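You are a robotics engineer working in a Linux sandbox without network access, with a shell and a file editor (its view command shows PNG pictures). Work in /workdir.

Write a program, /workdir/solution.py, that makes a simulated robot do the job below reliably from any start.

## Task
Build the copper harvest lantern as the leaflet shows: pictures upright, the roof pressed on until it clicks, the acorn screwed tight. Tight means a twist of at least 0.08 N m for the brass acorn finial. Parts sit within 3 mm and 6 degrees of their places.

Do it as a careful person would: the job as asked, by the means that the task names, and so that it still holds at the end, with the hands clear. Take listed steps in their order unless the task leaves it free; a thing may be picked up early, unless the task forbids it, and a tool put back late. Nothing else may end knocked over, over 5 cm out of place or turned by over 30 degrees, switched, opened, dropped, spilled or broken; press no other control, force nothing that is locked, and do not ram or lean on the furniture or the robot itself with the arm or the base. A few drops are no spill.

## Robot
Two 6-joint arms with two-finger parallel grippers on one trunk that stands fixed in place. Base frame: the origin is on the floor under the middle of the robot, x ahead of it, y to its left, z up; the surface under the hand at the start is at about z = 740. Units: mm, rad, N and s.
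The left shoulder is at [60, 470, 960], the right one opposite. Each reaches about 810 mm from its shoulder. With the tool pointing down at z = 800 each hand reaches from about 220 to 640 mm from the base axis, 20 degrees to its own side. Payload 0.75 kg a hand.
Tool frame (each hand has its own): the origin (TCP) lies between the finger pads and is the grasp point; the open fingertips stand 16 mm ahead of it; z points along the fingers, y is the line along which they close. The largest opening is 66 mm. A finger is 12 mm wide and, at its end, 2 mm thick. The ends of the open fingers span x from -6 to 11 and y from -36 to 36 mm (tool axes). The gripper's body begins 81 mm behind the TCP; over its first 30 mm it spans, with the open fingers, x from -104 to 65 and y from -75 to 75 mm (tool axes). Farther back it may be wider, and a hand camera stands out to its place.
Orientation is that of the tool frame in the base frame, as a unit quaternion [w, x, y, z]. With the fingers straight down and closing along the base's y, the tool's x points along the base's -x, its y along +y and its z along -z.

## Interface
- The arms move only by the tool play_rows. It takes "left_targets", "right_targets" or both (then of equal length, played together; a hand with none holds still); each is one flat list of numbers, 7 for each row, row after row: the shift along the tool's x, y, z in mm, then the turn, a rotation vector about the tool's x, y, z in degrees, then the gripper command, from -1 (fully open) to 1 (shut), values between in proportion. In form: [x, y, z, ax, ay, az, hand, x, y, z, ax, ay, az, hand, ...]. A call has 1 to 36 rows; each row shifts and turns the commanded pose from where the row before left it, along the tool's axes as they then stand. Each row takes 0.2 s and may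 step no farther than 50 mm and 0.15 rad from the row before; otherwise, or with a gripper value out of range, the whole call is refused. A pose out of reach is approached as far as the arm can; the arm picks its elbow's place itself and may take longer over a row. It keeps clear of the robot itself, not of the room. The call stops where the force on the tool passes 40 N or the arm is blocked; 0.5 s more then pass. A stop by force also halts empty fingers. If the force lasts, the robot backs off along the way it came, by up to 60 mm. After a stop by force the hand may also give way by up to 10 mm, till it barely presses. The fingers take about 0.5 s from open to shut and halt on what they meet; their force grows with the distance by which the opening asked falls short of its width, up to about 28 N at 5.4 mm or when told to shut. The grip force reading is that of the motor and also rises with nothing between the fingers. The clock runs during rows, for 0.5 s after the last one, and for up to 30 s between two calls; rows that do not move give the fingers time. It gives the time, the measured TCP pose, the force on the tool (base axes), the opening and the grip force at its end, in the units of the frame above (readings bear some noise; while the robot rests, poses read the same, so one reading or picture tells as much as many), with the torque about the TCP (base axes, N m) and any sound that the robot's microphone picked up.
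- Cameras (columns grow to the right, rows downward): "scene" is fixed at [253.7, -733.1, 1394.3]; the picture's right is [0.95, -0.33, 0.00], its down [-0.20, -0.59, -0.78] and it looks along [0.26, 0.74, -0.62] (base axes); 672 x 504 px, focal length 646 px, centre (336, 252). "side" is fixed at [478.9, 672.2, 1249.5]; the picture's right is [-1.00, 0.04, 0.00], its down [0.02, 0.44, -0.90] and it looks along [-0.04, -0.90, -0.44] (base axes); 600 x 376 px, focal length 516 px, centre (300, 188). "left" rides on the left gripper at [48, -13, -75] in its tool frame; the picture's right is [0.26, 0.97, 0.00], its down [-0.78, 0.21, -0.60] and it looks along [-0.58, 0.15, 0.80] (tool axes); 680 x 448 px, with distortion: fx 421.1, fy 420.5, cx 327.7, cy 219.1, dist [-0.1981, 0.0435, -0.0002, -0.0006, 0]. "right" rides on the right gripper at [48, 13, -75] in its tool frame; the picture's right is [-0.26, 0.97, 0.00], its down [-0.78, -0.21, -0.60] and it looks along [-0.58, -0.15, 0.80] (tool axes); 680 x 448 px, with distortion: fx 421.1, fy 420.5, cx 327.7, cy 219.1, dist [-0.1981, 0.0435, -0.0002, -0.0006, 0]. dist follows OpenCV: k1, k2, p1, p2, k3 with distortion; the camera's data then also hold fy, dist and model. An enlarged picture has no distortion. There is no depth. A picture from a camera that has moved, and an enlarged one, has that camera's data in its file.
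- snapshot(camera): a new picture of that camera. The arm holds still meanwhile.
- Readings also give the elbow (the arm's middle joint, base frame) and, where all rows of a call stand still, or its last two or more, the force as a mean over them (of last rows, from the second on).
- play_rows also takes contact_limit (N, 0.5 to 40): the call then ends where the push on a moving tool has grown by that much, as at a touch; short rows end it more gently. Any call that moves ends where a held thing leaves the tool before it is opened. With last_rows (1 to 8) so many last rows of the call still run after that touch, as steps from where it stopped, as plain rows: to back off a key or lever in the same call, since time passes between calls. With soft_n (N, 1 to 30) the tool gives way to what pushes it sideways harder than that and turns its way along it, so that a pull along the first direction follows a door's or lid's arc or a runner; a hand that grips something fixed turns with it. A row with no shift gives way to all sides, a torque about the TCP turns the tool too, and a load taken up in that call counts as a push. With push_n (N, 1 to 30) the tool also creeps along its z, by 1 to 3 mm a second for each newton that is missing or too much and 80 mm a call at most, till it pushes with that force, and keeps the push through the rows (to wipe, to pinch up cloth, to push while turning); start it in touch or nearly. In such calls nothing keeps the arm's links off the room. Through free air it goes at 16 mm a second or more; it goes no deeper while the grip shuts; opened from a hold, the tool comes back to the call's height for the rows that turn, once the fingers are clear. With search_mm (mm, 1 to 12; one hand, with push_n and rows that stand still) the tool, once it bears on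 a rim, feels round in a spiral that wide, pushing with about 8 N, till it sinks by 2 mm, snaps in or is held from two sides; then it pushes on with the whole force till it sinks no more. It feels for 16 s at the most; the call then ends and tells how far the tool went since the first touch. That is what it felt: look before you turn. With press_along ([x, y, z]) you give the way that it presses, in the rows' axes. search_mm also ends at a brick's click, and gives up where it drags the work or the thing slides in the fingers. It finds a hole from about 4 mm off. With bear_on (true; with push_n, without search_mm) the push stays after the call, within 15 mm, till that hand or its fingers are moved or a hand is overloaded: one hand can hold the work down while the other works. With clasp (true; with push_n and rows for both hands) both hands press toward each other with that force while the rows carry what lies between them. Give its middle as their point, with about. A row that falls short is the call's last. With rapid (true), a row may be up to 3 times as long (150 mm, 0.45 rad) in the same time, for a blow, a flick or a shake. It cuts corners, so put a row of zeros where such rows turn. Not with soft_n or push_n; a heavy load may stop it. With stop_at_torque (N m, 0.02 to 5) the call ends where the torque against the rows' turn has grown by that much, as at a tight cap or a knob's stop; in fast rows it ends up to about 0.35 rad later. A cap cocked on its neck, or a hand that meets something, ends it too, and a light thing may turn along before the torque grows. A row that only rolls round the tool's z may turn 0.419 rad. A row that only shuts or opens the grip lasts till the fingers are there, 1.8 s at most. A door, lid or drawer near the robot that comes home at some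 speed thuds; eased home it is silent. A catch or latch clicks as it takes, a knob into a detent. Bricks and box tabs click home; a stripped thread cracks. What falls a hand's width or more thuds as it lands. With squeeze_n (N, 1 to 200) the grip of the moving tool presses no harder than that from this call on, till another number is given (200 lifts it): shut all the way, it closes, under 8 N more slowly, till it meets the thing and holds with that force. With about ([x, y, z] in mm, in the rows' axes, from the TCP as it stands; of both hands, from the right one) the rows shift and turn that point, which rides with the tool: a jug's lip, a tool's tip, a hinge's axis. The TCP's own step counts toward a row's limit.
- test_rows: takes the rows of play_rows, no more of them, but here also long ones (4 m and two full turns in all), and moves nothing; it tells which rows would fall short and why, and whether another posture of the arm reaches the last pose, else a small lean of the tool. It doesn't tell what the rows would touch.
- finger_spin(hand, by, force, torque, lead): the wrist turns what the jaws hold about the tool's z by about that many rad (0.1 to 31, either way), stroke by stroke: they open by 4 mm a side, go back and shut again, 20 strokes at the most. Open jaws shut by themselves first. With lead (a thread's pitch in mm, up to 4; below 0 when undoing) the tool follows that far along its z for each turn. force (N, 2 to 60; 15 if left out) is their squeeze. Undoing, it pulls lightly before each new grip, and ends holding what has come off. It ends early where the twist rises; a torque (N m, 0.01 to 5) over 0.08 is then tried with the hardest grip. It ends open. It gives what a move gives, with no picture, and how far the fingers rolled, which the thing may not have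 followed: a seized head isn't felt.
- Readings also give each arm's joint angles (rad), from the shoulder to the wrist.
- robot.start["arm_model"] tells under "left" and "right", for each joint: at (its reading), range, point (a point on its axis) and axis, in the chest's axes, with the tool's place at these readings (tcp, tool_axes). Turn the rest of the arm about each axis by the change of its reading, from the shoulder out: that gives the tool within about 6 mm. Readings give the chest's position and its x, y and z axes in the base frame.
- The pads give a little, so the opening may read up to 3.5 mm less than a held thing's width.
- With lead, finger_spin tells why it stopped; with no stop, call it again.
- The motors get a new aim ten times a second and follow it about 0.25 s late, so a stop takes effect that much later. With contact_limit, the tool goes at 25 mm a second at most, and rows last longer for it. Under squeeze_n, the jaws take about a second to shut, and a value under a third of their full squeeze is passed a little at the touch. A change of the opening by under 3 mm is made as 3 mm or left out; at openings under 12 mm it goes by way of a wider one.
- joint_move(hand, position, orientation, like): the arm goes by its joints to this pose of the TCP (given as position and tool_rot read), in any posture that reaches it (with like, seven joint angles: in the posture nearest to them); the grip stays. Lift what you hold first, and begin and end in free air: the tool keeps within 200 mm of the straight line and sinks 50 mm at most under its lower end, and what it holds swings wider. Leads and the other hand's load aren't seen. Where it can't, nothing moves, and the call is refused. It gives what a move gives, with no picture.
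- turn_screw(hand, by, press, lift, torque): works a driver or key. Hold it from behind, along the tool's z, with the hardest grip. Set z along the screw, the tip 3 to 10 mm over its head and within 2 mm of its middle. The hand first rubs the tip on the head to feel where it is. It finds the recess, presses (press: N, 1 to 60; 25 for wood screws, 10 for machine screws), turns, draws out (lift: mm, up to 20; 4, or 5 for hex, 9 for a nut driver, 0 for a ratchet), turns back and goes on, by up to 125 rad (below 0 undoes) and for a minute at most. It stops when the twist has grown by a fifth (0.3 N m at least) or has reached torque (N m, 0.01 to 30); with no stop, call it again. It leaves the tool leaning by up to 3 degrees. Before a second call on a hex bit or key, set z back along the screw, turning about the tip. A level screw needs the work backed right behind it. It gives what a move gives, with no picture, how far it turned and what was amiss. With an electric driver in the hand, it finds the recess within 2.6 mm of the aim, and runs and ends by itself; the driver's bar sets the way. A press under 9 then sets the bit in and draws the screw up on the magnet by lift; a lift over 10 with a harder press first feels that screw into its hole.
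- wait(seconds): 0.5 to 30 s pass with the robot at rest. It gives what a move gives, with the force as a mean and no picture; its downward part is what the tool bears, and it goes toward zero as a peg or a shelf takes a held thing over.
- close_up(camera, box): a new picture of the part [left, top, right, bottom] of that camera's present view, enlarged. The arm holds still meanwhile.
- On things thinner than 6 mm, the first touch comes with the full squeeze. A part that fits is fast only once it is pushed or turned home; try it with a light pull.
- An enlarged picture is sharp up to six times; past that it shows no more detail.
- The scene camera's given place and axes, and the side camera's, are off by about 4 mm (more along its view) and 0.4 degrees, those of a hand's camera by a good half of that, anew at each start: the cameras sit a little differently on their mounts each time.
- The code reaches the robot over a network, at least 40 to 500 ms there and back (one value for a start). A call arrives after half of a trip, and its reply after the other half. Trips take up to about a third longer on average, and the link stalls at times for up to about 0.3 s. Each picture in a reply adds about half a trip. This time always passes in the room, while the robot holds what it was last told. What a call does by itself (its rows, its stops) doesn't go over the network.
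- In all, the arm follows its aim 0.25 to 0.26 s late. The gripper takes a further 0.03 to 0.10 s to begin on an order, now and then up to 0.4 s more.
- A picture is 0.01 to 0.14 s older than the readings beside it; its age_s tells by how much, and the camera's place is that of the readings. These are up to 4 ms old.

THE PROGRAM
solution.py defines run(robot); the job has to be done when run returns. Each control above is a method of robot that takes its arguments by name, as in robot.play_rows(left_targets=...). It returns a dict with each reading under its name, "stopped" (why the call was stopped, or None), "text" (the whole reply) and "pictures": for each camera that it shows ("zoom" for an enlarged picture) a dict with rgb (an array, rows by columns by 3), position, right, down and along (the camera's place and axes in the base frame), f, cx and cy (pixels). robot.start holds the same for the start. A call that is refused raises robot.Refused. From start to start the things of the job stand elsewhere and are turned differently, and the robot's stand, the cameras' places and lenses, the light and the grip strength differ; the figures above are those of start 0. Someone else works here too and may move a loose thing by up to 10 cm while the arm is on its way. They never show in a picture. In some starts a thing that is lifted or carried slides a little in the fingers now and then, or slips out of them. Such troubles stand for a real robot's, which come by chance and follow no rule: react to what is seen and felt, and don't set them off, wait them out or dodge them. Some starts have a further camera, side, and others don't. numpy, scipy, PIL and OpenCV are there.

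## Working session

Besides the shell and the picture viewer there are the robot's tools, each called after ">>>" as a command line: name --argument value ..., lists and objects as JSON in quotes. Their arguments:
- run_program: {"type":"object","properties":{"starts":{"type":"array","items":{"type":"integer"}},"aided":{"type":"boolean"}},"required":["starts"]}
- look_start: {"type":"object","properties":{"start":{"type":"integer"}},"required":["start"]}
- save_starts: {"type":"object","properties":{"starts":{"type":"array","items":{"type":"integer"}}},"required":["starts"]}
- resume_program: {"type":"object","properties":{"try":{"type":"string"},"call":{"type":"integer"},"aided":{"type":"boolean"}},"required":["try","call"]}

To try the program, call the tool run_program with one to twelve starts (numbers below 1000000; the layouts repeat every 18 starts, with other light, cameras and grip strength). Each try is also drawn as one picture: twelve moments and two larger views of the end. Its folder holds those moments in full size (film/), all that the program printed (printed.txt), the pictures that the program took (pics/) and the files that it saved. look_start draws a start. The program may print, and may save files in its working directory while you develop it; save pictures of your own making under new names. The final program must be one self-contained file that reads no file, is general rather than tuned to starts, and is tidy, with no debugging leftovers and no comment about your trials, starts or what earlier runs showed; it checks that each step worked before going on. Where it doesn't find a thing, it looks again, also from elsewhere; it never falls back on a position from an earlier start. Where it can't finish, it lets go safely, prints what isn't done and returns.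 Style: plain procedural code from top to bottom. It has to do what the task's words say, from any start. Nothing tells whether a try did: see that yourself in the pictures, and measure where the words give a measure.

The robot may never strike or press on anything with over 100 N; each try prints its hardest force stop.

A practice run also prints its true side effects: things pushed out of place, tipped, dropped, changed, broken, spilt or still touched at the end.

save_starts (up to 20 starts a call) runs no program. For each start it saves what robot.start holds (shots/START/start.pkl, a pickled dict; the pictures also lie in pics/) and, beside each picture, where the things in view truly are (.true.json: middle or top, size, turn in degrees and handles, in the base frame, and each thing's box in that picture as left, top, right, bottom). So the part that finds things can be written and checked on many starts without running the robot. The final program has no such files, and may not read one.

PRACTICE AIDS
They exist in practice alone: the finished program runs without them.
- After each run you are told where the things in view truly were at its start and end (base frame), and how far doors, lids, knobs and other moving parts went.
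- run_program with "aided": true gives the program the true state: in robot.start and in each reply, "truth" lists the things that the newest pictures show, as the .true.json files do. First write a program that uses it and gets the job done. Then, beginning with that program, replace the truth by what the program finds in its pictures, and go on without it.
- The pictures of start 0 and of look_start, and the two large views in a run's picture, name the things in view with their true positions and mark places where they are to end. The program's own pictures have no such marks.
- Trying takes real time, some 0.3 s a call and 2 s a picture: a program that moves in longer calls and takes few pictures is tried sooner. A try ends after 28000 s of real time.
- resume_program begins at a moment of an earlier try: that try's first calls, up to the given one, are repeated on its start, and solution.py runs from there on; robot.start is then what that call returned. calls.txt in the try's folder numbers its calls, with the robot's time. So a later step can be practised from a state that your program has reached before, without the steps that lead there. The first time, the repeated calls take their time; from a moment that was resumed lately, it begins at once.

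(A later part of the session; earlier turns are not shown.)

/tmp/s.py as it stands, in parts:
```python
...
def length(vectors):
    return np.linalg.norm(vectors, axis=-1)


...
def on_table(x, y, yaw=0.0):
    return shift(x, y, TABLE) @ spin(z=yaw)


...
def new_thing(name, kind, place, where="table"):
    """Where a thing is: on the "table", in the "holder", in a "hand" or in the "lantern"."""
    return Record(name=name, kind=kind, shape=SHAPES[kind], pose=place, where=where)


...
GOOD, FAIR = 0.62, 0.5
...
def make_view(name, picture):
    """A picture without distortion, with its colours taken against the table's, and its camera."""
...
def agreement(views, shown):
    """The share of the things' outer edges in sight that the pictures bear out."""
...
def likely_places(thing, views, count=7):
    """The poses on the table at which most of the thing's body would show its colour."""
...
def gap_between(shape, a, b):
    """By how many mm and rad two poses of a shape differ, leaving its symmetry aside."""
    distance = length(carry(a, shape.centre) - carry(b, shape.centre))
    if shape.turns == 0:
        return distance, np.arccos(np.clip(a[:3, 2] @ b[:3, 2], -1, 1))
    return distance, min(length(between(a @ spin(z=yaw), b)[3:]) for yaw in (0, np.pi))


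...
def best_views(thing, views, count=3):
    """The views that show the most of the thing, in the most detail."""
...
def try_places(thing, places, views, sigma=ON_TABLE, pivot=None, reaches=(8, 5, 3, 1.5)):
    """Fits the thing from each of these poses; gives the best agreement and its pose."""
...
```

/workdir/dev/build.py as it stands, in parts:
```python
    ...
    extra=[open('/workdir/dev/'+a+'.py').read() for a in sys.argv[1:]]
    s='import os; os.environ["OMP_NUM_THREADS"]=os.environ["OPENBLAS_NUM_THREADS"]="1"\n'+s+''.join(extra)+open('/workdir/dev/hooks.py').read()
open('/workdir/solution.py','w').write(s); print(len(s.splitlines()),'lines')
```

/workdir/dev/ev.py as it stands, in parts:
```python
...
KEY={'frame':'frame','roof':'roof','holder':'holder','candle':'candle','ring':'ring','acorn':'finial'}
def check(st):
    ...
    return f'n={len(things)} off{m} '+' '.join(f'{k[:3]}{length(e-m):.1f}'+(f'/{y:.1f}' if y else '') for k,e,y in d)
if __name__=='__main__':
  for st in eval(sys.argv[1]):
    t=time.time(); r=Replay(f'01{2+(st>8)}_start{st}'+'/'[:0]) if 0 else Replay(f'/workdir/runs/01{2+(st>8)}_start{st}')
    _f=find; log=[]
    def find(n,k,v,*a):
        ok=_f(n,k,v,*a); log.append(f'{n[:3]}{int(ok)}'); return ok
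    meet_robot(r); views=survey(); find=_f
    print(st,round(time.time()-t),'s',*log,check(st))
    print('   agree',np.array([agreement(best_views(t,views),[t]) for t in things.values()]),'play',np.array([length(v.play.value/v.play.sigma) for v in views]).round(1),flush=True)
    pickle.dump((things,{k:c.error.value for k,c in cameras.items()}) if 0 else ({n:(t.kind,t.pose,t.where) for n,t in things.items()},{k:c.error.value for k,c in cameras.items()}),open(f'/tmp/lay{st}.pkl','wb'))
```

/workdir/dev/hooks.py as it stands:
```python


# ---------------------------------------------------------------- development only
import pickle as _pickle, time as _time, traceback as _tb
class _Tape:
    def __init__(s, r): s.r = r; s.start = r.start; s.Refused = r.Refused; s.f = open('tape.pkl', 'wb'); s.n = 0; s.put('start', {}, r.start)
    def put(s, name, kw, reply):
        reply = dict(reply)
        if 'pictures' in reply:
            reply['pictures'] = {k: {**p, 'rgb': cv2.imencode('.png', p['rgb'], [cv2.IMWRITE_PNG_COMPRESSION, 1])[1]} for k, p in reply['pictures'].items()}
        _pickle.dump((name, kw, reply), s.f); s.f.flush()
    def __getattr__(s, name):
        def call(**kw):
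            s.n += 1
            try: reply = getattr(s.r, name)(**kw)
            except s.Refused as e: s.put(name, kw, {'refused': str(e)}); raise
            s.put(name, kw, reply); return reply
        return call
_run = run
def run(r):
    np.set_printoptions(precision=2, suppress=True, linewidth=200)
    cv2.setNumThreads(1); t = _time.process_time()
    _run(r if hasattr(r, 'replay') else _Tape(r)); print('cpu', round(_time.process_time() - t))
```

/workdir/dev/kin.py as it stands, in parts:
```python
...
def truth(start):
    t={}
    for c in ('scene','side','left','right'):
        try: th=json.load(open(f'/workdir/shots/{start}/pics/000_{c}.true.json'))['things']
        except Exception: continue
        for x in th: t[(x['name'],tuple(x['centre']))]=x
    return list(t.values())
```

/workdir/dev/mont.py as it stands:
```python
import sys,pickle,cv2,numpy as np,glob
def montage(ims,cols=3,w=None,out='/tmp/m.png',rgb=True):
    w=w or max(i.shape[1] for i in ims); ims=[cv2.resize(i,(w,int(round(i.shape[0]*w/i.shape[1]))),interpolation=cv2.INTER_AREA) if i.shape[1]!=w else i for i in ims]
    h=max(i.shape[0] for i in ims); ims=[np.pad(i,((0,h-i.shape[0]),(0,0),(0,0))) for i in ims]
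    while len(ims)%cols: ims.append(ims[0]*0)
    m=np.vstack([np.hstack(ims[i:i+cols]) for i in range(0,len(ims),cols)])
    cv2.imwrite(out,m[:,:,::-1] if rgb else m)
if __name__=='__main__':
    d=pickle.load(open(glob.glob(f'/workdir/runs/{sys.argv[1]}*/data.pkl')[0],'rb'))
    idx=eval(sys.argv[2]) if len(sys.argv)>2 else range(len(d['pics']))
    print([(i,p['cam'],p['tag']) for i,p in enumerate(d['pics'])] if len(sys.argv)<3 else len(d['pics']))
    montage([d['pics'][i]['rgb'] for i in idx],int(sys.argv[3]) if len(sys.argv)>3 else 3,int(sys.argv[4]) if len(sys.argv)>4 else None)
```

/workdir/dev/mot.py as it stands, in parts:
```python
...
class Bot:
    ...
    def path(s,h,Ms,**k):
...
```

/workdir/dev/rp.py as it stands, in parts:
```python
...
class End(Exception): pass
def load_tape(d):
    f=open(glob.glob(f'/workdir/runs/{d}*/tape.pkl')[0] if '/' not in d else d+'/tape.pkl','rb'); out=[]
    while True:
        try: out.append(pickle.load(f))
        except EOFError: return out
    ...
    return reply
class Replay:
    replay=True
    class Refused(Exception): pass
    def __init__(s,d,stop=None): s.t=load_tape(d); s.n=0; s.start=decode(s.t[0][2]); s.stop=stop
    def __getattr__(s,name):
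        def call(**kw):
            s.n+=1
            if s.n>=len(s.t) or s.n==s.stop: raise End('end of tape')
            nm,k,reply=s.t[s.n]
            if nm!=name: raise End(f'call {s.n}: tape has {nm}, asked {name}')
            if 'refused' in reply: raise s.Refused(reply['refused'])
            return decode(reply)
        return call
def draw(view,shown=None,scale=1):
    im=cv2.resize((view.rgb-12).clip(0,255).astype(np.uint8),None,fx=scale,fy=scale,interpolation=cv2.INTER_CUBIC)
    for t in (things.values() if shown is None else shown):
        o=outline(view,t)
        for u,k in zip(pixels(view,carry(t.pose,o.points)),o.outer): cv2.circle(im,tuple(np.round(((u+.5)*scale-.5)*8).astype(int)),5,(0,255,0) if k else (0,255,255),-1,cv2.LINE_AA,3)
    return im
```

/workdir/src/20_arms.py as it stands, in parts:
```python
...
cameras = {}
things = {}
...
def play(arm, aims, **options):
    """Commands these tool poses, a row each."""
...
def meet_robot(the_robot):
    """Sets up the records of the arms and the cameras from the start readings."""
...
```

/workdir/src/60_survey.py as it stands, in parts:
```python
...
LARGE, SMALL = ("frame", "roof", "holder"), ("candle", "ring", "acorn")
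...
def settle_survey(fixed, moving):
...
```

```bash
cd /workdir; cat src/40_vision.py; ls runs/012_start0/pics; cat runs/012_start0/calls.txt; ls -la runs/009_start2 runs/010_start2; cat runs/012_start0/pics/*0*_left.json | head -60
```

```text
# ---------------------------------------------------------------- pictures

VIEW_PLAY = ([0.4] * 3, [0.001] * 3)
ON_TABLE = ([8, 8, 0.3], [0.002, 0.002, 0.15])
GOOD, FAIR = 0.62, 0.5


def camera_pose(view, error=None):
    camera = view.camera
    error = camera.error.value if error is None else error
    if camera.name not in arms:
        return view.given @ motion(error)
    return tool_pose(camera, view.q, error) @ motion(error[12:]) @ camera.mount


def pixels(view, points):
    seen = (points - view.pose[:3, 3]) @ view.pose[:3, :3]
    return seen[..., :2] / np.maximum(seen[..., 2:], 1) * view.focal + view.centre


def in_picture(view, spots, border=4):
    return ((spots > border) & (spots < view.size - 1 - border)).all(-1)


def sample(image, spots):
    spots = np.atleast_3d(spots.astype(np.float32).T).T
    return cv2.remap(image, spots[..., 0], spots[..., 1], cv2.INTER_LINEAR, borderMode=cv2.BORDER_REPLICATE)


def table_colour(view, logs):
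    """The colour of the table: what is bright and cool among the pixels where the table must be."""
    spots = pixels(view, np.array(list(product(range(230, 680, 8), range(-450, 550, 8), [TABLE]))))
    seen = sample(logs, spots[in_picture(view, spots)])[0]
    seen = seen[seen.mean(1) > np.percentile(seen.mean(1), 92) - 0.45]
    warmth = seen[:, 0] - seen[:, 2]
    return np.median(seen[warmth <= np.percentile(warmth, 60)], axis=0)


def make_view(name, picture):
    """A picture without distortion, with its colours taken against the table's, and its camera."""
    camera = cameras[name]
    rgb = np.asarray(picture["rgb"], np.float32)
    view = Record(camera=camera, given=picture_pose(picture), play=unknown(*VIEW_PLAY), size=np.array(rgb.shape[1::-1]),
                  focal=np.array([picture["f"], picture.get("fy", picture["f"])]),
                  centre=np.array([picture["cx"], picture["cy"]]) - 0.5)
    if "dist" in picture:
        lens = np.array([[view.focal[0], 0, view.centre[0]], [0, view.focal[1], view.centre[1]], [0, 0, 1]])
        rgb = cv2.undistort(rgb, lens, np.array(picture["dist"], float))
    if name in arms:
        view.q = read_joints(camera, inverse(camera.offset) @ view.given @ inverse(camera.mount))
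    view.pose = camera_pose(view)
    view.rgb = cv2.GaussianBlur(rgb, (0, 0), 0.8) + 12
    logs = np.log(view.rgb)
    if camera.table is None:
        camera.table, camera.wide = table_colour(view, logs), view
    view.tint = cv2.transform(logs - camera.table, np.array([[1 / 3] * 3, [1, -1, 0], [0, 1, -1]]))
    view.warmth = view.tint[..., 1] + view.tint[..., 2]
    view.robot = ((view.tint[..., 0] < -0.7) & (view.warmth < 0.3)).astype(np.float32)
    return view


def snapshot(name):
    return make_view(name, robot.snapshot(camera=name)["pictures"][name])


def present_view(name):
    """A camera's whole field of view as it is placed now, without a picture."""
    wide = cameras[name].wide
    view = Record(camera=wide.camera, given=wide.given, q=arms[name].q if name in arms else None,
                  focal=wide.focal, centre=wide.centre, size=wide.size)
    view.pose = camera_pose(view)
    return view


def close_up(name, points, margin=25):
    """An enlarged picture that shows these points with a margin in mm."""
    view = present_view(name)
    spots = pixels(view, points)
    reach = margin * view.focal[0] / length(points.mean(0) - view.pose[:3, 3])
    box = np.r_[np.clip(spots.min(0) - reach, 0, view.size - 60), np.clip(spots.max(0) + reach, 60, view.size)]
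    box[2:] = np.maximum(box[2:], box[:2] + 60)
    return make_view(name, robot.close_up(camera=name, box=box.round().astype(int).tolist())["pictures"]["zoom"])


# ---------------------------------------------------------------- fitting shapes to edges

def hidden(solids, eye, points, beyond=-0.4):
    """Which lines of sight from the eye to the points, and so far beyond, pass through a solid."""
    rays, ends = unit(points - eye), length(points - eye) + beyond
    result = np.zeros(len(points), bool)
    for one in solids:
        centre = one.centre - eye
        near = np.nonzero(~result & (centre @ centre - (rays @ centre) ** 2 < one.radius ** 2))[0]
        if len(near):
            rate = rays[near] @ one.planes[:, :3].T + 1e-12
            meet = -(one.planes[:, :3] @ eye + one.planes[:, 3] + 0.05) / rate
            result[near] = (np.where(rate < 0, meet, 0).max(1)
                            < np.minimum(np.where(rate > 0, meet, np.inf).min(1), ends[near]))
    return result


def hidden_by(others, eye, points, beyond=-0.4):
    result = np.zeros(len(points), bool)
    rays = unit(points - eye)
    for other in others:
        centre = middle(other) - eye
        near = np.nonzero(~result & (centre @ centre - (rays @ centre) ** 2 < other.shape.radius ** 2))[0]
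        if len(near):
            back = inverse(other.pose)
            result[near] = hidden(other.shape.bulk, carry(back, eye), carry(back, points[near]), beyond)
    return result


def others_than(thing):
    return [other for other in things.values() if other.name != thing.name]


def outline(view, thing):
    """The thing's edge points that the view should show, with their normals in the picture."""
    edges, solids = thing.shape.edges, thing.shape.bulk
    eye = carry(inverse(thing.pose), view.pose[:3, 3])
    rays = unit(eye - edges.points)
    first, second = (rays * edges.first).sum(1), (rays * edges.second).sum(1)
    rim = (first > 0) != (second > 0)
    points = carry(thing.pose, edges.points)
    index = np.nonzero((rim | ((first > 0.1) & (second > 0.1) & edges.sharp))
                       & in_picture(view, pixels(view, points)))[0]
    index = index[::1 + len(index) // 900]
    outward = edges.first + edges.second
    index = index[~hidden(solids, eye, edges.points[index] + 0.1 * outward[index])]
    index = index[~hidden_by(others_than(thing), view.pose[:3, 3], points[index])]
    rays, outward = rays[index], outward[index]
    across = np.cross(edges.along[index], rays)
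    weight = edges.weight[index] * length(across)
    across = unit(np.where(edges.sharp[index, None], across * np.sign((across * outward).sum(1))[:, None],
                           outward - (outward * rays).sum(1)[:, None] * rays))
    outer = rim[index] & ~hidden(solids, eye, edges.points[index] + 1.5 * across, 2000)
    return Record(view=view, thing=thing, points=edges.points[index], outer=outer, weight=weight,
                  normals=unit((across @ thing.pose[:3, :3].T @ view.pose[:3, :3])[:, :2]),
                  scale=view.focal[0] / length(eye - thing.shape.centre))


def match(view, thing, reach):
    """Seeks each edge point along its normal, up to reach mm away; None if too little shows.

    From afar only the outer edges count, where the thing's warm colour gives way to a cooler one.
    """
    found = outline(view, thing)
    if len(found.points) < 8:
        return None
    spots, normals = pixels(view, carry(thing.pose, found.points)), found.normals
    found.weight = found.weight * (sample(view.robot, spots - normals * max(2, found.scale))[0] < 0.5)
    span = int(np.ceil(max(2, reach * found.scale)))
    steps = np.arange(-span - 2, span + 3)
    lines = spots[:, None] + steps[:, None] * normals[:, None]
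    sideways = normals[:, None, ::-1] * [-1.5, 1.5]
    colours = (sample(view.rgb, lines - sideways) + sample(view.rgb, lines) + sample(view.rgb, lines + sideways)) / 3
    rise = length(colours[:, 2:] - colours[:, :-2]) / 2 / colours.mean((1, 2))[:, None]
    if reach > 2.5:
        warmth = np.log(colours[..., 0] / colours[..., 2])
        cooling = (warmth[:, :-2] - warmth[:, 2:]) / 2
        rise = np.where(cooling > 0.012, np.minimum(rise, 6 * cooling), 0) * found.outer[:, None]
    peaks = (rise[:, 1:-1] >= rise[:, :-2]) & (rise[:, 1:-1] > rise[:, 2:])
    merit = peaks * np.sqrt(rise[:, 1:-1]) * np.exp(-(steps[2:-2] / span) ** 2)
    best = merit.argmax(1)
    before, top, after = (rise[np.arange(len(best)), best + k] for k in range(3))
    found.offsets = steps[2:-2][best] + np.clip((before - after) / np.minimum(2 * (before + after) - 4 * top, -1e-9), -0.5, 0.5)
    found.spots = spots + found.offsets[:, None] * normals
    found.strength = (merit.max(1) > 0) * np.clip((top - 0.02) / 0.05, 0, 1)
    found.reach = reach
    return found


def loosen(thing, sigma=ON_TABLE, pivot=None):
    """Lets the next fit move the thing, by about sigma along and about the axes of the pivot."""
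    thing.play = unknown(*sigma)
    thing.pivot = pose(middle(thing)) if pivot is None else pivot
    thing.prior = inverse(thing.pivot) @ thing.pose
    return thing


def adjust(matches, loose, calibrate=False):
    """One step of least squares on the loose things, the views and, if asked, the calibration."""
    views = list({id(m.view): m.view for m in matches}.values())
    unknowns = [item.play for item in loose + views] + [c.error for c in cameras.values() if calibrate]
    ends = np.cumsum([len(u.sigma) for u in unknowns])
    columns = {id(u): np.arange(end - len(u.sigma), end) for u, end in zip(unknowns, ends)}
    firmness = np.concatenate([1 / u.sigma ** 2 for u in unknowns])
    chains = {}
    for view in views:
        firmness[columns[id(view.play)]] /= 1 + np.sum((view.play.value / view.play.sigma) ** 2) / 30
        chains[id(view)] = chain = np.zeros((6, ends[-1]))
        chain[:, columns[id(view.play)]] = np.eye(6)
        if calibrate:
            error, here = view.camera.error, camera_pose(view)
            chain[:, columns[id(error)]] = slopes(lambda e: between(here, camera_pose(view, e)), error.value)
    normal, pull = np.diag(firmness), firmness * np.concatenate([u.value for u in unknowns])
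    for m in matches:
        view, thing = m.view, m.thing
        seen = carry(inverse(view.pose) @ thing.pose, m.points)
        miss = ((seen[:, :2] / seen[:, 2:] * view.focal + view.centre - m.spots) * m.normals).sum(1)
        gain = m.normals * view.focal / seen[:, 2:]
        gain = np.c_[gain, -(gain * seen[:, :2]).sum(1) / seen[:, 2]]
        rows, chain = -np.c_[gain, np.cross(seen, gain)], chains[id(view)]
        if any(thing is other for other in loose):
            to_pivot = inverse(thing.pivot) @ view.pose
            gain = gain @ to_pivot[:3, :3].T
            rows = np.c_[rows, gain, np.cross(carry(to_pivot, seen), gain)]
            chain = np.r_[chain, np.eye(ends[-1])[columns[id(thing.play)]]]
        noise = max(0.5, 0.25 * m.scale)
        weight = m.weight * m.strength / (1 + (miss / max(1.5 * noise, 0.4 * m.reach * m.scale)) ** 2) ** 2 / (8 * noise ** 2)
        normal += chain.T @ (rows.T @ (rows * weight[:, None])) @ chain
        pull += chain.T @ (rows.T @ (weight * miss))
    step = np.linalg.solve(normal, pull)
    for u in unknowns:
        u.value = u.value - step[columns[id(u)]]
    for thing in loose:
        thing.pose = thing.pivot @ motion(thing.play.value) @ thing.prior
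    for view in views:
        view.pose = camera_pose(view) @ motion(view.play.value)


def match_all(views, shown, reach):
    matches = (match(view, thing, reach) for view in views for thing in shown)
    return [m for m in matches if m is not None]


def fit(views, loose, fixed=(), reaches=(6, 4, 2.5, 1.5, 1.2)):
    """Moves the loose things onto the edges in the views; the fixed ones only steady the views."""
    for reach in reaches:
        matches = match_all(views, [*loose, *fixed], reach)
        for _ in range(2 if matches else 0):
            adjust(matches, loose)


def agreement(views, shown):
    """The share of the things' outer edges in sight that the pictures bear out."""
    hits, total = 0.0, 6.0
    for m in match_all(views, shown, 2.6):
        weight = m.weight * m.outer
        hits += (weight * np.minimum(2 * m.strength, 1))[np.abs(m.offsets) < max(1.0, 0.8 * m.scale)].sum()
        total += weight.sum()
    return hits / total


# ---------------------------------------------------------------- finding things

CELL = 4.0
AREA_X, AREA_Y = np.arange(180, 760, CELL), np.arange(-520, 640, CELL)


def plane_map(view, image, z):
    """The image laid onto the level plane at this height, a pixel for each cell of the area."""
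    cells = np.array([[0, CELL, AREA_X[0]], [CELL, 0, AREA_Y[0]], [0, 0, z]]) - np.outer(view.pose[:3, 3], [0, 0, 1])
    lens = np.array([[view.focal[0], 0, view.centre[0]], [0, view.focal[1], view.centre[1]], [0, 0, 1]])
    warp = lens @ view.pose[:3, :3].T @ cells
    laid = cv2.warpPerspective(image, warp, (len(AREA_Y), len(AREA_X)), flags=cv2.INTER_LINEAR | cv2.WARP_INVERSE_MAP)
    ahead = warp[2, 0] * np.arange(len(AREA_Y)) + warp[2, 1] * np.arange(len(AREA_X))[:, None] + warp[2, 2] > 30
    return laid * ahead[..., None]


def likeness(view, thing):
    """For each pixel, how far it speaks for the thing (-1 to 1), and whether it could show it."""
    def near(colour, spread):
        return np.exp(-0.5 * (((view.tint - np.float32(colour)) / np.float32(spread)) ** 2).sum(-1))
    own = near(thing.shape.colour, (0.4, 0.12, 0.17))
    share = own / (own + 3 * near((-0.15, 0, 0), (0.35, 0.05, 0.06)) + 0.06)
    free = 1 - view.robot
    for other in others_than(thing):
        for one in other.shape.bulk:
            corners = pixels(view, carry(other.pose, np.array([edge[:2] for edge in one.edges]).reshape(-1, 3)))
            if in_picture(view, corners, -300).all():
                cv2.fillConvexPoly(free, cv2.convexHull(corners.round().astype(np.int32)), 0)
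    return np.dstack([(2 * share - 1) * free, free]).astype(np.float32)


def likely_places(thing, views, count=7):
    """The poses on the table at which most of the thing's body would show its colour."""
    shape, images, levels, guesses = thing.shape, [likeness(view, thing) for view in views], {}, []
    body = shape.body[np.random.default_rng(0).choice(len(shape.body), 60)]
    body = np.r_[body, shape.skin[::max(1, len(shape.skin) // 40)]]
    for rest in shape.rests:
        round_one = shape.turns == 0 and rest[2, 2] > 0.9
        for yaw in np.radians([0] if round_one else np.arange(0, 360 / max(shape.turns, 1), 10)):
            score = 0
            for x, y, z in carry(spin(z=yaw) @ rest, body):
                z = 6 * round(z / 6)
                if z not in levels:
                    both = sum(plane_map(view, image, TABLE + z) for view, image in zip(views, images))
                    levels[z] = np.pad(both[..., 0] / (both[..., 1] + 0.4), 30, constant_values=-1)
                i, j = 30 + round(x / CELL), 30 + round(y / CELL)
                score = score + levels[z][i:i + len(AREA_X), j:j + len(AREA_Y)]
            for i, j in np.argwhere((score == ndimage.maximum_filter(score, 7)) & (score > -0.2 * len(body)) & (score != 0)):
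                guesses.append((score[i, j], on_table(AREA_X[i], AREA_Y[j], yaw) @ rest))
    places = []
    for _, place in sorted(guesses, key=lambda guess: -guess[0])[:400]:
        if not any(alike(shape, place, other, 14, 0.45) for other in places):
            places.append(place)
    return places[:count]


def gap_between(shape, a, b):
    """By how many mm and rad two poses of a shape differ, leaving its symmetry aside."""
    distance = length(carry(a, shape.centre) - carry(b, shape.centre))
    if shape.turns == 0:
        return distance, np.arccos(np.clip(a[:3, 2] @ b[:3, 2], -1, 1))
    return distance, min(length(between(a @ spin(z=yaw), b)[3:]) for yaw in (0, np.pi))


def alike(shape, a, b, distance, angle):
    gap = gap_between(shape, a, b)
    return gap[0] < distance and gap[1] < angle


def best_views(thing, views, count=3):
    """The views that show the most of the thing, in the most detail."""
    def merit(view):
        points = carry(thing.pose, thing.shape.skin[::1 + len(thing.shape.skin) // 40])
        spots, eye = pixels(view, points), view.pose[:3, 3]
        clear = in_picture(view, spots) & (sample(view.robot, spots)[0] < 0.5) & ~hidden_by(others_than(thing), eye, points)
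        return clear.mean() ** 2 * view.focal[0] / length(middle(thing) - eye)
    return sorted(views, key=merit, reverse=True)[:count]


def try_places(thing, places, views, sigma=ON_TABLE, pivot=None, reaches=(8, 5, 3, 1.5)):
    """Fits the thing from each of these poses; gives the best agreement and its pose."""
    results = [(0.0, thing.pose)]
    for place in places:
        trial = loosen(new_thing(thing.name, thing.kind, place), sigma, pivot)
        copies = [Record(**{**vars(view), "play": Record(**vars(view.play))}) for view in best_views(trial, views)]
        fit(copies, [trial], reaches=reaches)
        results.append((agreement(copies, [trial]), trial.pose))
    return max(results, key=lambda result: result[0])


def find(name, kind, views, least=FAIR):
    """Seeks a thing all over the table and notes it if it is there."""
    thing = new_thing(name, kind, np.eye(4))
    quality, thing.pose = try_places(thing, likely_places(thing, views), views)
    if quality > least:
        things[name] = thing
    return quality > least


000_left.json
000_left.png
000_right.json
000_right.png
000_scene.json
000_scene.png
000_side.json
000_side.png
007_scene.json
007_scene.png
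008_side.json
008_side.png
012_left.json
012_left.png
014_left.json
014_left.png
017_left.json
017_left.png
019_left.json
019_left.png
022_left.json
022_left.png
025_left.json
025_left.png
031_right.json
031_right.png
033_right.json
033_right.png
036_right.json
036_right.png
038_right.json
038_right.png
041_right.json
041_right.png
044_right.json
044_right.png
1 6.6 s play_rows
2 7.4 s joint_move
3 13.1 s play_rows
4 13.9 s joint_move
5 13.9 s snapshot
6 14.0 s snapshot
7 25.7 s play_rows
8 26.8 s play_rows
9 26.8 s snapshot
10 30.2 s play_rows
11 30.3 s snapshot
12 36.3 s play_rows
13 36.4 s snapshot
14 38.8 s play_rows
15 38.9 s snapshot
16 44.1 s play_rows
17 44.1 s snapshot
18 49.2 s play_rows
19 49.2 s snapshot
20 54.5 s play_rows
21 62.2 s play_rows
22 63.2 s play_rows
23 63.4 s snapshot
24 66.8 s play_rows
25 66.9 s snapshot
26 73.1 s play_rows
27 73.2 s snapshot
28 75.6 s play_rows
29 75.6 s snapshot
30 80.8 s play_rows
31 80.9 s snapshot
32 86.0 s play_rows
33 86.0 s snapshot
34 91.3 s play_rows
runs/009_start2:
total 1160
drwxr-xr-x  4 agent agent    4096 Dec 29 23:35 .
drwxr-xr-x 34 agent agent    4096 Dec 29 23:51 ..
-rw-r--r--  1 agent agent    1549 Jan  1  1970 calls.txt
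drwxr-xr-x  2 agent agent    4096 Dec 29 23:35 film
-rw-r--r--  1 agent agent 1158331 Jan  1  1970 film.png
drwxr-xr-x  2 agent agent    4096 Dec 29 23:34 pics
-rw-r--r--  1 agent agent    1316 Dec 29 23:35 printed.txt
-rw-r--r--  1 agent agent    1170 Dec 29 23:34 solution.py

runs/010_start2:
total 1200
drwxr-xr-x  4 agent agent    4096 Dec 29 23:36 .
drwxr-xr-x 34 agent agent    4096 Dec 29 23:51 ..
-rw-r--r--  1 agent agent    1885 Jan  1  1970 calls.txt
drwxr-xr-x  2 agent agent    4096 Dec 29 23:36 film
-rw-r--r--  1 agent agent 1178154 Jan  1  1970 film.png
drwxr-xr-x  2 agent agent    4096 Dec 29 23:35 pics
-rw-r--r--  1 agent agent     605 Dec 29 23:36 printed.txt
-rw-r--r--  1 agent agent   16518 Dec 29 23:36 servo.pkl
-rw-r--r--  1 agent agent    1210 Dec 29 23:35 solution.py
{"position": [297.8, 66.3, 1041.9], "right": [-0.253, 0.9672, 0.0224], "down": [0.785, 0.1917, 0.5891], "along": [0.5655, 0.1666, -0.8077], "f": 421.1, "cx": 327.7, "cy": 219.1, "fy": 420.5, "dist": [-0.1981, 0.0435, -0.0002, -0.0006, 0], "model": "radial", "age_s": 0.022}{"position": [280.0, -28.6, 1076.8], "right": [0.5633, -0.8192, -0.1083], "down": [-0.76, -0.4621, -0.457], "along": [0.3242, 0.3396, -0.8829], "f": 421.1, "cx": 327.7, "cy": 219.1, "fy": 420.5, "dist": [-0.1981, 0.0435, -0.0002, -0.0006, 0], "model": "radial", "age_s": 0.017}{"position": [257.3, 307.9, 1125.5], "right": [0.4956, -0.4766, 0.7261], "down": [-0.8365, -0.4868, 0.2514], "along": [0.2337, -0.732, -0.64], "f": 421.1, "cx": 327.7, "cy": 219.1, "fy": 420.5, "dist": [-0.1981, 0.0435, -0.0002, -0.0006, 0], "model": "radial", "age_s": 0.022}{"position": [277.7, 347.9, 1045.6], "right": [-0.3732, 0.5746, -0.7283], "down": [0.7854, 0.6136, 0.0817], "along": [0.4939, -0.5415, -0.6803], "f": 421.1, "cx": 327.7, "cy": 219.1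, "fy": 420.5, "dist": [-0.1981, 0.0435, -0.0002, -0.0006, 0], "model": "radial", "age_s": 0.014}{"position": [473.1, 357.6, 1068.9], "right": [-0.3004, 0.631, -0.7154], "down": [0.9482, 0.116, -0.2958], "along": [-0.1037, -0.7672, -0.6331], "f": 421.1, "cx": 327.7, "cy": 219.1, "fy": 420.5, "dist": [-0.1981, 0.0435, -0.0002, -0.0006, 0], "model": "radial", "age_s": 0.028}{"position": [217.5, -91.3, 1013.0], "right": [-0.6579, 0.7359, -0.1601], "down": [0.3844, 0.5109, 0.7689], "along": [0.6476, 0.4443, -0.6191], "f": 421.1, "cx": 327.7, "cy": 219.1, "fy": 420.5, "dist": [-0.1981, 0.0435, -0.0002, -0.0006, 0], "model": "radial", "age_s": 0.02}{"position": [639.4, 331.3, 1033.6], "right": [-0.3355, -0.6064, 0.7209], "down": [-0.747, 0.6375, 0.1886], "along": [-0.5738, -0.4753, -0.6669], "f": 421.1, "cx": 327.7, "cy": 219.1, "fy": 420.5, "dist": [-0.1981, 0.0435, -0.0002, -0.0006, 0], "model": "radial", "age_s": 0.045}
```

```bash
cd /workdir; python3 - <<'E'
import re
s=open('dev/hooks.py').read()
s=s.replace("{**p, 'rgb': cv2.imencode('.png', p['rgb'], [cv2.IMWRITE_PNG_COMPRESSION, 1])[1]}","{**p, 'rgb': None}")
s=s.replace("_pickle.dump((name, kw, reply), s.f)","reply.pop('truth', None); _pickle.dump((name, {k: (len(v) if k.endswith('targets') else v) for k, v in kw.items()}, reply), s.f)")
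open('dev/hooks.py','w').write(s)
s=open('dev/rp.py').read()
a=s.index('def load_tape'); b=s.index('class Replay')
s=s[:a]+'''def run_dir(d): return d if '/' in d else sorted(glob.glob(f'/workdir/runs/{d}*'))[0]
def load_pic(f): return {**json.load(open(f[:-3]+'json')),'rgb':cv2.imread(f)[...,::-1].copy()}
def load_tape(d):
    d=run_dir(d); f=open(d+'/tape.pkl','rb'); out=[]
    while True:
        try: out.append(pickle.load(f))
        except Exception: break
    files=sorted(glob.glob(d+'/pics/*.png'),key=lambda f:int(os.path.basename(f).split('_')[0]))
    for _,_,reply in out:
        for k,p in reply.get('pictures',{}).items():
            f=next((f for f in files if k in os.path.basename(f)),None)
            if f: files.remove(f)
            p['file']=f
    return out
def decode(reply):
    if 'pictures' in reply: reply={**reply,'pictures':{k:{**p,'rgb':cv2.imread(p['file'])[...,::-1].copy()} for k,p in reply['pictures'].items()}}
    return reply
def old_survey(st):
    d=f'/workdir/runs/01{2+(st>8)}_start{st}'
    meet_robot(Record(start=pickle.load(open(f'/workdir/shots/{st}/start.pkl','rb'))))
    fs=[f for f in sorted(glob.glob(d+'/pics/*.png')) if '/000_' not in f]
    vs=[make_view(f.split('_')[-1][:-4],load_pic(f)) for f in fs]
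    return [v for v in vs if v.camera.name not in arms],[v for v in vs if v.camera.name in arms]
'''+s[b:]
open('dev/rp.py','w').write(s)
s=open('dev/ev.py').read()
a=s.index("if __name__")
s=s[:a]+'''if __name__=='__main__':
  for st in eval(sys.argv[1]):
    t=time.time(); fixed,moving=old_survey(st)
    log=[int(find(k,k,fixed,GOOD)) for k in LARGE]
    views=settle_survey(fixed,moving)
    print(st,round(time.time()-t),'s',len(fixed),*log,check(st))
    print('   agree',np.array([agreement(best_views(t,views),[t]) for t in things.values()]),'play',np.array([length(v.play.value/v.play.sigma) for v in views]).round(1),flush=True)
    pickle.dump(({n:(t.kind,t.pose,t.where) for n,t in things.items()},{k:c.error.value for k,c in cameras.items()}),open(f'/tmp/lay{st}.pkl','wb'))
'''
open('dev/ev.py','w').write(s)
E
cd dev; python3 ev.py "range(0,3)"
```

```text
0 10 s 2 1 1 1 n=9 off[-2.68  1.72] fra0.8/0.6 roo1.2/-0.2 hol0.5/-0.2 wid0.2/-0.2 wid0.5/-0.2 nar0.3/-0.0 nar0.7/-0.2 rin1.0 aco0.7
   agree [0.91 0.98 0.89 0.82 0.84 0.85 0.83 0.92 0.85] play [0.1 0.1 0.9 1.9 1.6 1.2 1.  1.3 0.6 0.5 1.2 1.  0.1 0.4]
1 8 s 2 0 1 0 n=4 off[3.36 0.71] roo0.8/-0.0 fra0.2/0.4 can0.5 rin0.9
   agree [0.96 0.84 0.83 0.92] play [0.1 0.  0.5 0.4 0.7 0.5 0.9 0.5 0.1 0.2 0.4 0.2 0.2 0.3]
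2 10 s 2 1 1 1 n=10 off[ 5.34 -1.49] fra0.2/-0.3 roo0.9/-0.1 hol0.5/0.3 wid0.4/0.4 wid0.8/0.3 nar0.5/0.4 nar0.3/0.3 can1.1 rin0.1 aco1.0
   agree [0.88 0.97 0.88 0.75 0.84 0.84 0.84 0.79 0.92 0.95] play [0.1 0.  1.5 1.1 0.7 1.  0.9 1.5 1.4 1.6 1.3 2.3 0.7 1.1]
```

```bash
cd /workdir/dev; (python3 ev.py "range(3,11)" > /tmp/a.txt &  python3 ev.py "range(11,18)" > /tmp/b.txt; wait); cat /tmp/a.txt /tmp/b.txt; cat mont.py
```

```text
3 12 s 2 1 1 0 n=4 off[3.01 1.1 ] fra1.0/-0.1 roo0.3/-0.2 rin0.5 aco0.4
   agree [0.92 0.98 0.89 0.94] play [0.1 0.1 0.6 0.3 0.7 0.5 0.8 0.6 0.5 0.4 0.7 0.6 0.4 0.3]
4 9 s 2 1 1 1 n=10 off[ 2.52 -2.1 ] fra0.0/0.4 roo0.4/-0.1 hol0.3/-0.5 wid1.1/-0.4 wid0.7/-0.4 nar0.2/-0.1 nar0.6/-0.4 can0.3 rin0.8 aco0.4
   agree [0.88 0.98 0.86 0.93 0.92 0.94 0.83 0.91 0.94 0.89] play [0.1 0.1 0.7 0.7 0.6 0.6 0.4 1.  0.5 0.4 0.5 0.6 0.3 0.4]
5 8 s 2 1 1 0 n=10 off[-1.37 -1.98] fra0.1/0.1 roo1.1/-0.0 hol0.5/0.0 wid0.6/-0.0 wid0.6/0.1 nar0.0/0.0 nar0.1/0.1 can0.3 rin1.2 aco0.8
   agree [0.93 0.96 0.89 0.79 0.88 0.89 0.8  0.84 0.94 0.92] play [0.1 0.1 0.7 0.6 0.5 0.6 0.8 0.5 0.6 0.5 0.6 0.6 0.4 0.7]
6 12 s 2 1 1 0 n=10 off[7.27 2.49] fra0.8/0.5 roo0.8/0.4 hol0.6/0.5 wid0.7/0.5 wid0.0/0.5 nar0.2/0.5 nar0.5/0.4 can0.1 rin0.7 aco1.3
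   agree [0.89 0.97 0.76 0.85 0.86 0.88 0.88 0.87 0.94 0.95] play [0.2 0.1 0.9 0.9 0.6 0.9 0.7 0.9 1.2 1.3 0.6 1.3 0.6 0.6]
7 9 s 2 1 0 0 n=10 off[-0.01  1.17] fra0.3/-0.0 roo0.6/0.3 hol0.6/-0.3 wid0.0/-0.2 wid0.1/-0.2 nar0.7/-0.3 nar0.7/-0.2 can1.2 rin0.6 aco0.7
   agree [0.9  0.98 0.92 0.83 0.79 0.81 0.87 0.9  0.94 0.89] play [0.1 0.1 0.8 0.5 0.7 0.3 0.5 0.8 0.6 0.4 0.8 0.7 0.5 0.5]
8 9 s 2 0 1 0 n=5 off[-2.25 -1.2 ] roo0.9/0.1 fra0.4/-0.1 can1.4 rin0.0 aco0.4
   agree [0.89 0.91 0.82 0.92 0.87] play [0.1 0.1 1.2 0.6 0.4 0.5 0.9 0.9 0.4 0.5 0.4 0.5 0.4 0.2]
9 10 s 2 1 0 0 n=10 off[2.94 0.06] fra0.9/0.0 roo0.4/0.4 hol0.3/-0.4 wid0.4/-0.4 wid0.2/-0.5 nar0.5/-0.3 nar0.2/-0.3 can0.2 rin1.0 aco1.3
   agree [0.97 0.94 0.86 0.86 0.88 0.83 0.92 0.79 0.91 0.91] play [0.1 0.1 0.6 0.5 0.8 0.4 0.3 0.3 0.6 0.3 0.7 0.5 0.7 0.3]
10 7 s 2 1 1 1 n=10 off[0.5  0.71] fra0.4/-0.3 roo1.4/0.0 hol0.6/0.1 wid0.4/0.2 wid0.2/0.1 nar0.3/0.3 nar0.4/0.2 can1.0 rin0.9 aco0.6
   agree [0.92 0.97 0.85 0.85 0.95 0.9  0.86 0.72 0.93 0.9 ] play [0.1 0.  0.9 0.8 0.6 0.5 0.5 0.6 0.7 0.5 1.  0.7 0.6 1.1]
11 17 s 2 0 1 0 n=1 off[4.7  1.41] roo0.0/0.1
   agree [0.95] play [0.2 0.1 0.  0.  0.3 0.  0.4 0.6 0.  0.1 0.3 0.3 0.  0. ]
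12 11 s 2 0 1 1 n=9 off[ 3.56 -0.78] roo2.3/-0.8 hol0.3/0.1 wid0.2/0.1 wid1.0/0.1 nar4.6/0.5 nar0.0/0.1 can1.5 rin2.5 aco1.1
   agree [0.95 0.85 0.83 0.91 0.27 0.9  0.84 0.97 0.85] play [0.1 0.1 1.6 0.7 0.5 1.2 1.  2.  2.7 0.6 0.8 2.5 3.9 1.4]
13 7 s 2 0 1 1 n=10 off[-0.46 -1.27] roo0.4/0.1 hol0.9/0.3 fra0.2/-0.0 wid0.3/0.3 wid0.7/0.3 nar0.3/0.2 nar0.7/0.2 can0.2 rin0.6 aco1.0
   agree [0.98 0.83 0.92 0.85 0.86 0.84 0.88 0.91 0.96 0.8 ] play [0.2 0.  0.5 0.5 0.7 0.3 0.9 0.4 1.9 1.3 0.8 1.2 1.  1.3]
14 7 s 2 1 1 1 n=10 off[-3.35  3.94] fra0.4/0.5 roo1.1/-0.0 wid0.2/0.5 wid1.3/0.7 nar0.5/0.8 nar1.0/0.6 can1.3 rin0.6 aco1.6
   agree [0.9  0.98 0.91 0.92 0.72 0.84 0.88 0.85 0.89 0.95] play [0.1 0.1 5.  4.2 1.  4.1 5.7 3.4 0.2 0.6 0.7 0.4 0.5 0.5]
15 8 s 2 1 1 1 n=10 off[4.59 0.1 ] fra1.1/-0.4 roo1.5/0.2 hol0.1/-0.0 wid0.8/-0.1 wid0.3/-0.0 nar0.6/0.1 nar0.3/-0.0 can0.4 rin0.2 aco1.0
   agree [0.94 0.97 0.9  0.89 0.87 0.88 0.89 0.79 0.9  0.89] play [0.1 0.1 0.8 0.6 0.2 0.6 0.8 0.8 0.8 1.  0.6 0.5 0.8 1. ]
16 9 s 2 1 1 1 n=10 off[6.48 1.24] fra0.3/-0.3 roo0.3/0.4 hol0.4/-0.1 wid0.3/-0.1 wid0.1/-0.0 nar0.5/-0.1 nar0.6/-0.1 can0.4 rin0.4 aco0.7
   agree [0.93 0.97 0.86 0.94 0.82 0.8  0.85 0.84 0.93 0.9 ] play [0.1 0.1 1.1 0.7 1.3 0.9 1.5 1.5 1.4 1.1 0.5 1.  0.7 1.9]
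17 9 s 2 1 1 1 n=10 off[ 3.96 -0.32] fra0.6/-0.2 roo0.5/0.3 wid0.1/-0.6 wid0.4/-0.4 nar0.8/-0.4 nar0.5/-0.5 can0.5 rin0.8 aco1.1
   agree [0.94 0.98 0.89 0.79 0.94 0.89 0.84 0.83 0.95 0.91] play [0.1 0.  0.9 0.5 0.4 1.1 0.4 0.7 0.6 0.5 1.1 0.8 0.3 0.7]
import sys,pickle,cv2,numpy as np,glob
def montage(ims,cols=3,w=None,out='/tmp/m.png',rgb=True):
    w=w or max(i.shape[1] for i in ims); ims=[cv2.resize(i,(w,int(round(i.shape[0]*w/i.shape[1]))),interpolation=cv2.INTER_AREA) if i.shape[1]!=w else i for i in ims]
    h=max(i.shape[0] for i in ims); ims=[np.pad(i,((0,h-i.shape[0]),(0,0),(0,0))) for i in ims]
    while len(ims)%cols: ims.append(ims[0]*0)
    m=np.vstack([np.hstack(ims[i:i+cols]) for i in range(0,len(ims),cols)])
    cv2.imwrite(out,m[:,:,::-1] if rgb else m)
if __name__=='__main__':
    d=pickle.load(open(glob.glob(f'/workdir/runs/{sys.argv[1]}*/data.pkl')[0],'rb'))
    idx=eval(sys.argv[2]) if len(sys.argv)>2 else range(len(d['pics']))
    print([(i,p['cam'],p['tag']) for i,p in enumerate(d['pics'])] if len(sys.argv)<3 else len(d['pics']))
    montage([d['pics'][i]['rgb'] for i in idx],int(sys.argv[3]) if len(sys.argv)>3 else 3,int(sys.argv[4]) if len(sys.argv)>4 else None)
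```

```bash
cd /workdir/dev; cat > sh.py <<'E'
from ev import *
st=int(sys.argv[1]); fixed,moving=old_survey(st)
print([int(find(k,k,fixed,GOOD)) for k in LARGE])
views=settle_survey(fixed,moving); print(check(st))
montage([draw(v) for v in views],4,480)
E
python3 sh.py 11
```

```text
[0, 1, 0]
n=1 off[4.7  1.41] roo0.0/0.1
```

View /tmp/m.png

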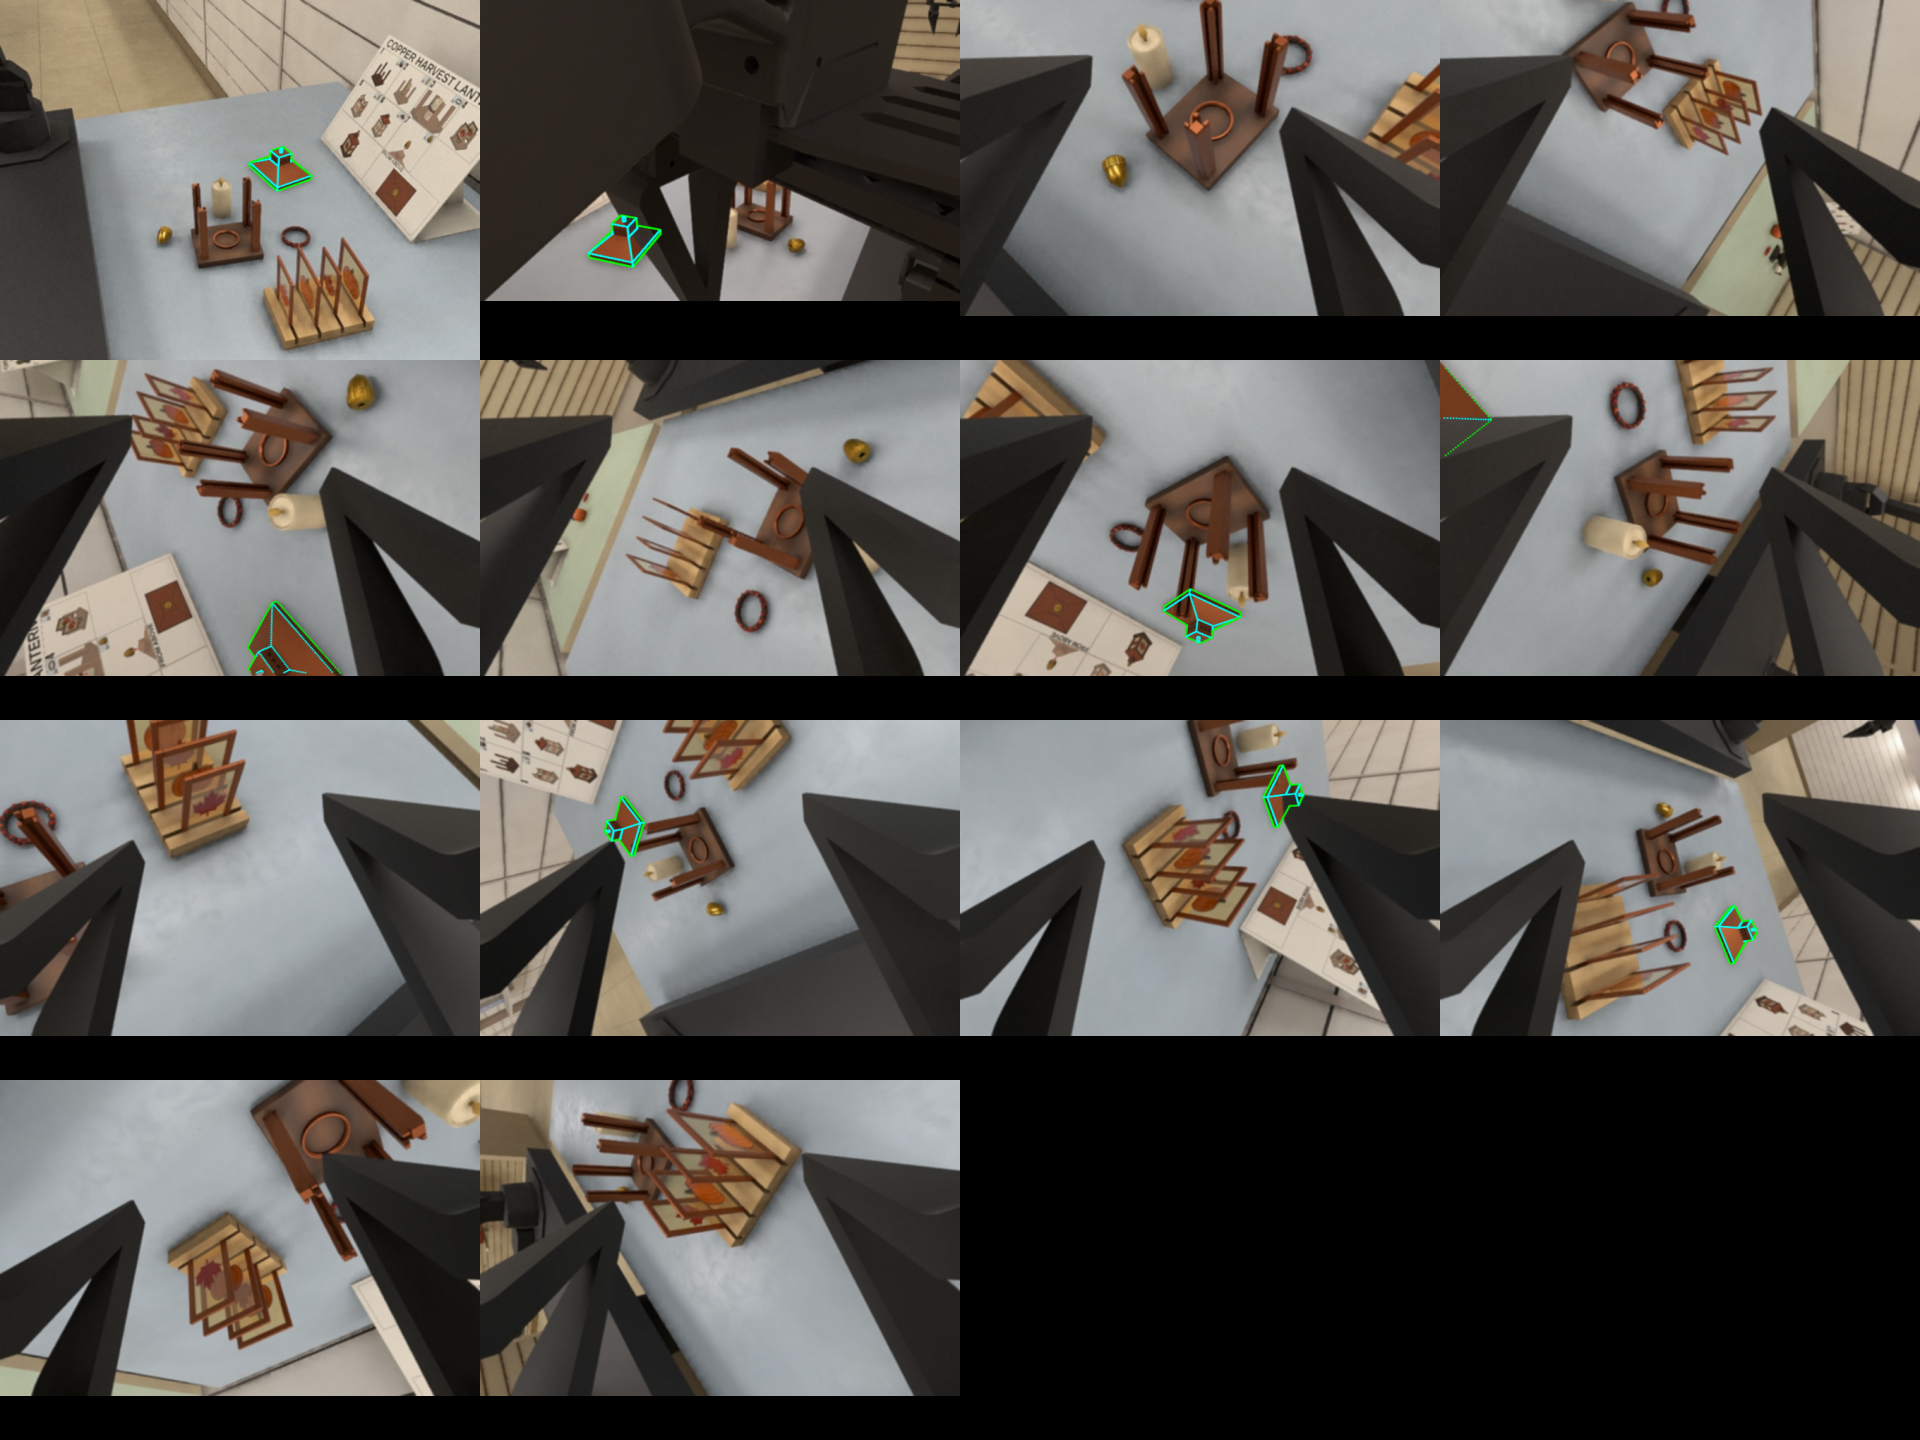

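```bash
cd /workdir/dev; cat > dbg.py <<'E'
from ev import *
def tpose(st,kind):
    x=[x for x in truth(st%18) if x['name'].split()[-1]==KEY.get(kind)][0]
    return on_table(*x['centre'][:2],np.radians(x['yaw']))
if __name__=='__main__':
  for st in eval(sys.argv[1]):
    fixed,moving=old_survey(st)
    print(st,[v.camera.table.round(2) for v in fixed])
    for kind in LARGE:
        t=new_thing(kind,kind,np.eye(4)); P=likely_places(t,fixed); T=tpose(st,kind)
        g=[gap_between(t.shape,p,T) for p in P]; k=int(np.argmin([a+50*b for a,b in g])) if g else -1
        q=[try_places(t,[p],fixed) for p in P]
        qt=try_places(t,[T],fixed)
        print('  ',kind,'best guess',k,np.array(g[k]) if g else None,'q',np.array([a for a,_ in q]),'gap',np.array(gap_between(t.shape,q[k][1],T)) if g else None,'true q %.2f'%qt[0])
        find(kind,kind,fixed,GOOD)
E
python3 dbg.py "[1,3,5,6,7,8,9,11,12,13]"
```

```text
1 [array([5.1 , 5.17, 5.21], dtype=float32), array([5.16, 5.23, 5.26], dtype=float32)]
   frame best guess 0 [8.25 0.14] q [0.32 0.35 0.22 0.21 0.23 0.32 0.3 ] gap [5.16 0.13] true q 0.58
   roof best guess 0 [4.12 0.03] q [0.68 0.3  0.33 0.24 0.27 0.26 0.23] gap [4.09 0.  ] true q 0.68Traceback (most recent call last):
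  File "/workdir/dev/dbg.py", line 10, in <module>
    t=new_thing(kind,kind,np.eye(4)); P=likely_places(t,fixed); T=tpose(st,kind)
                                                                  ~~~~~^^^^^^^^^
  File "/workdir/dev/dbg.py", line 3, in tpose
    x=[x for x in truth(st%18) if x['name'].split()[-1]==KEY.get(kind)][0]
      ~~~~~~~~~~~~~~~~~~~~~~~~~~~~~~~~~~~~~~~~~~~~~~~~~~~~~~~~~~~~~~~~~^^^
IndexError: list index out of range
```

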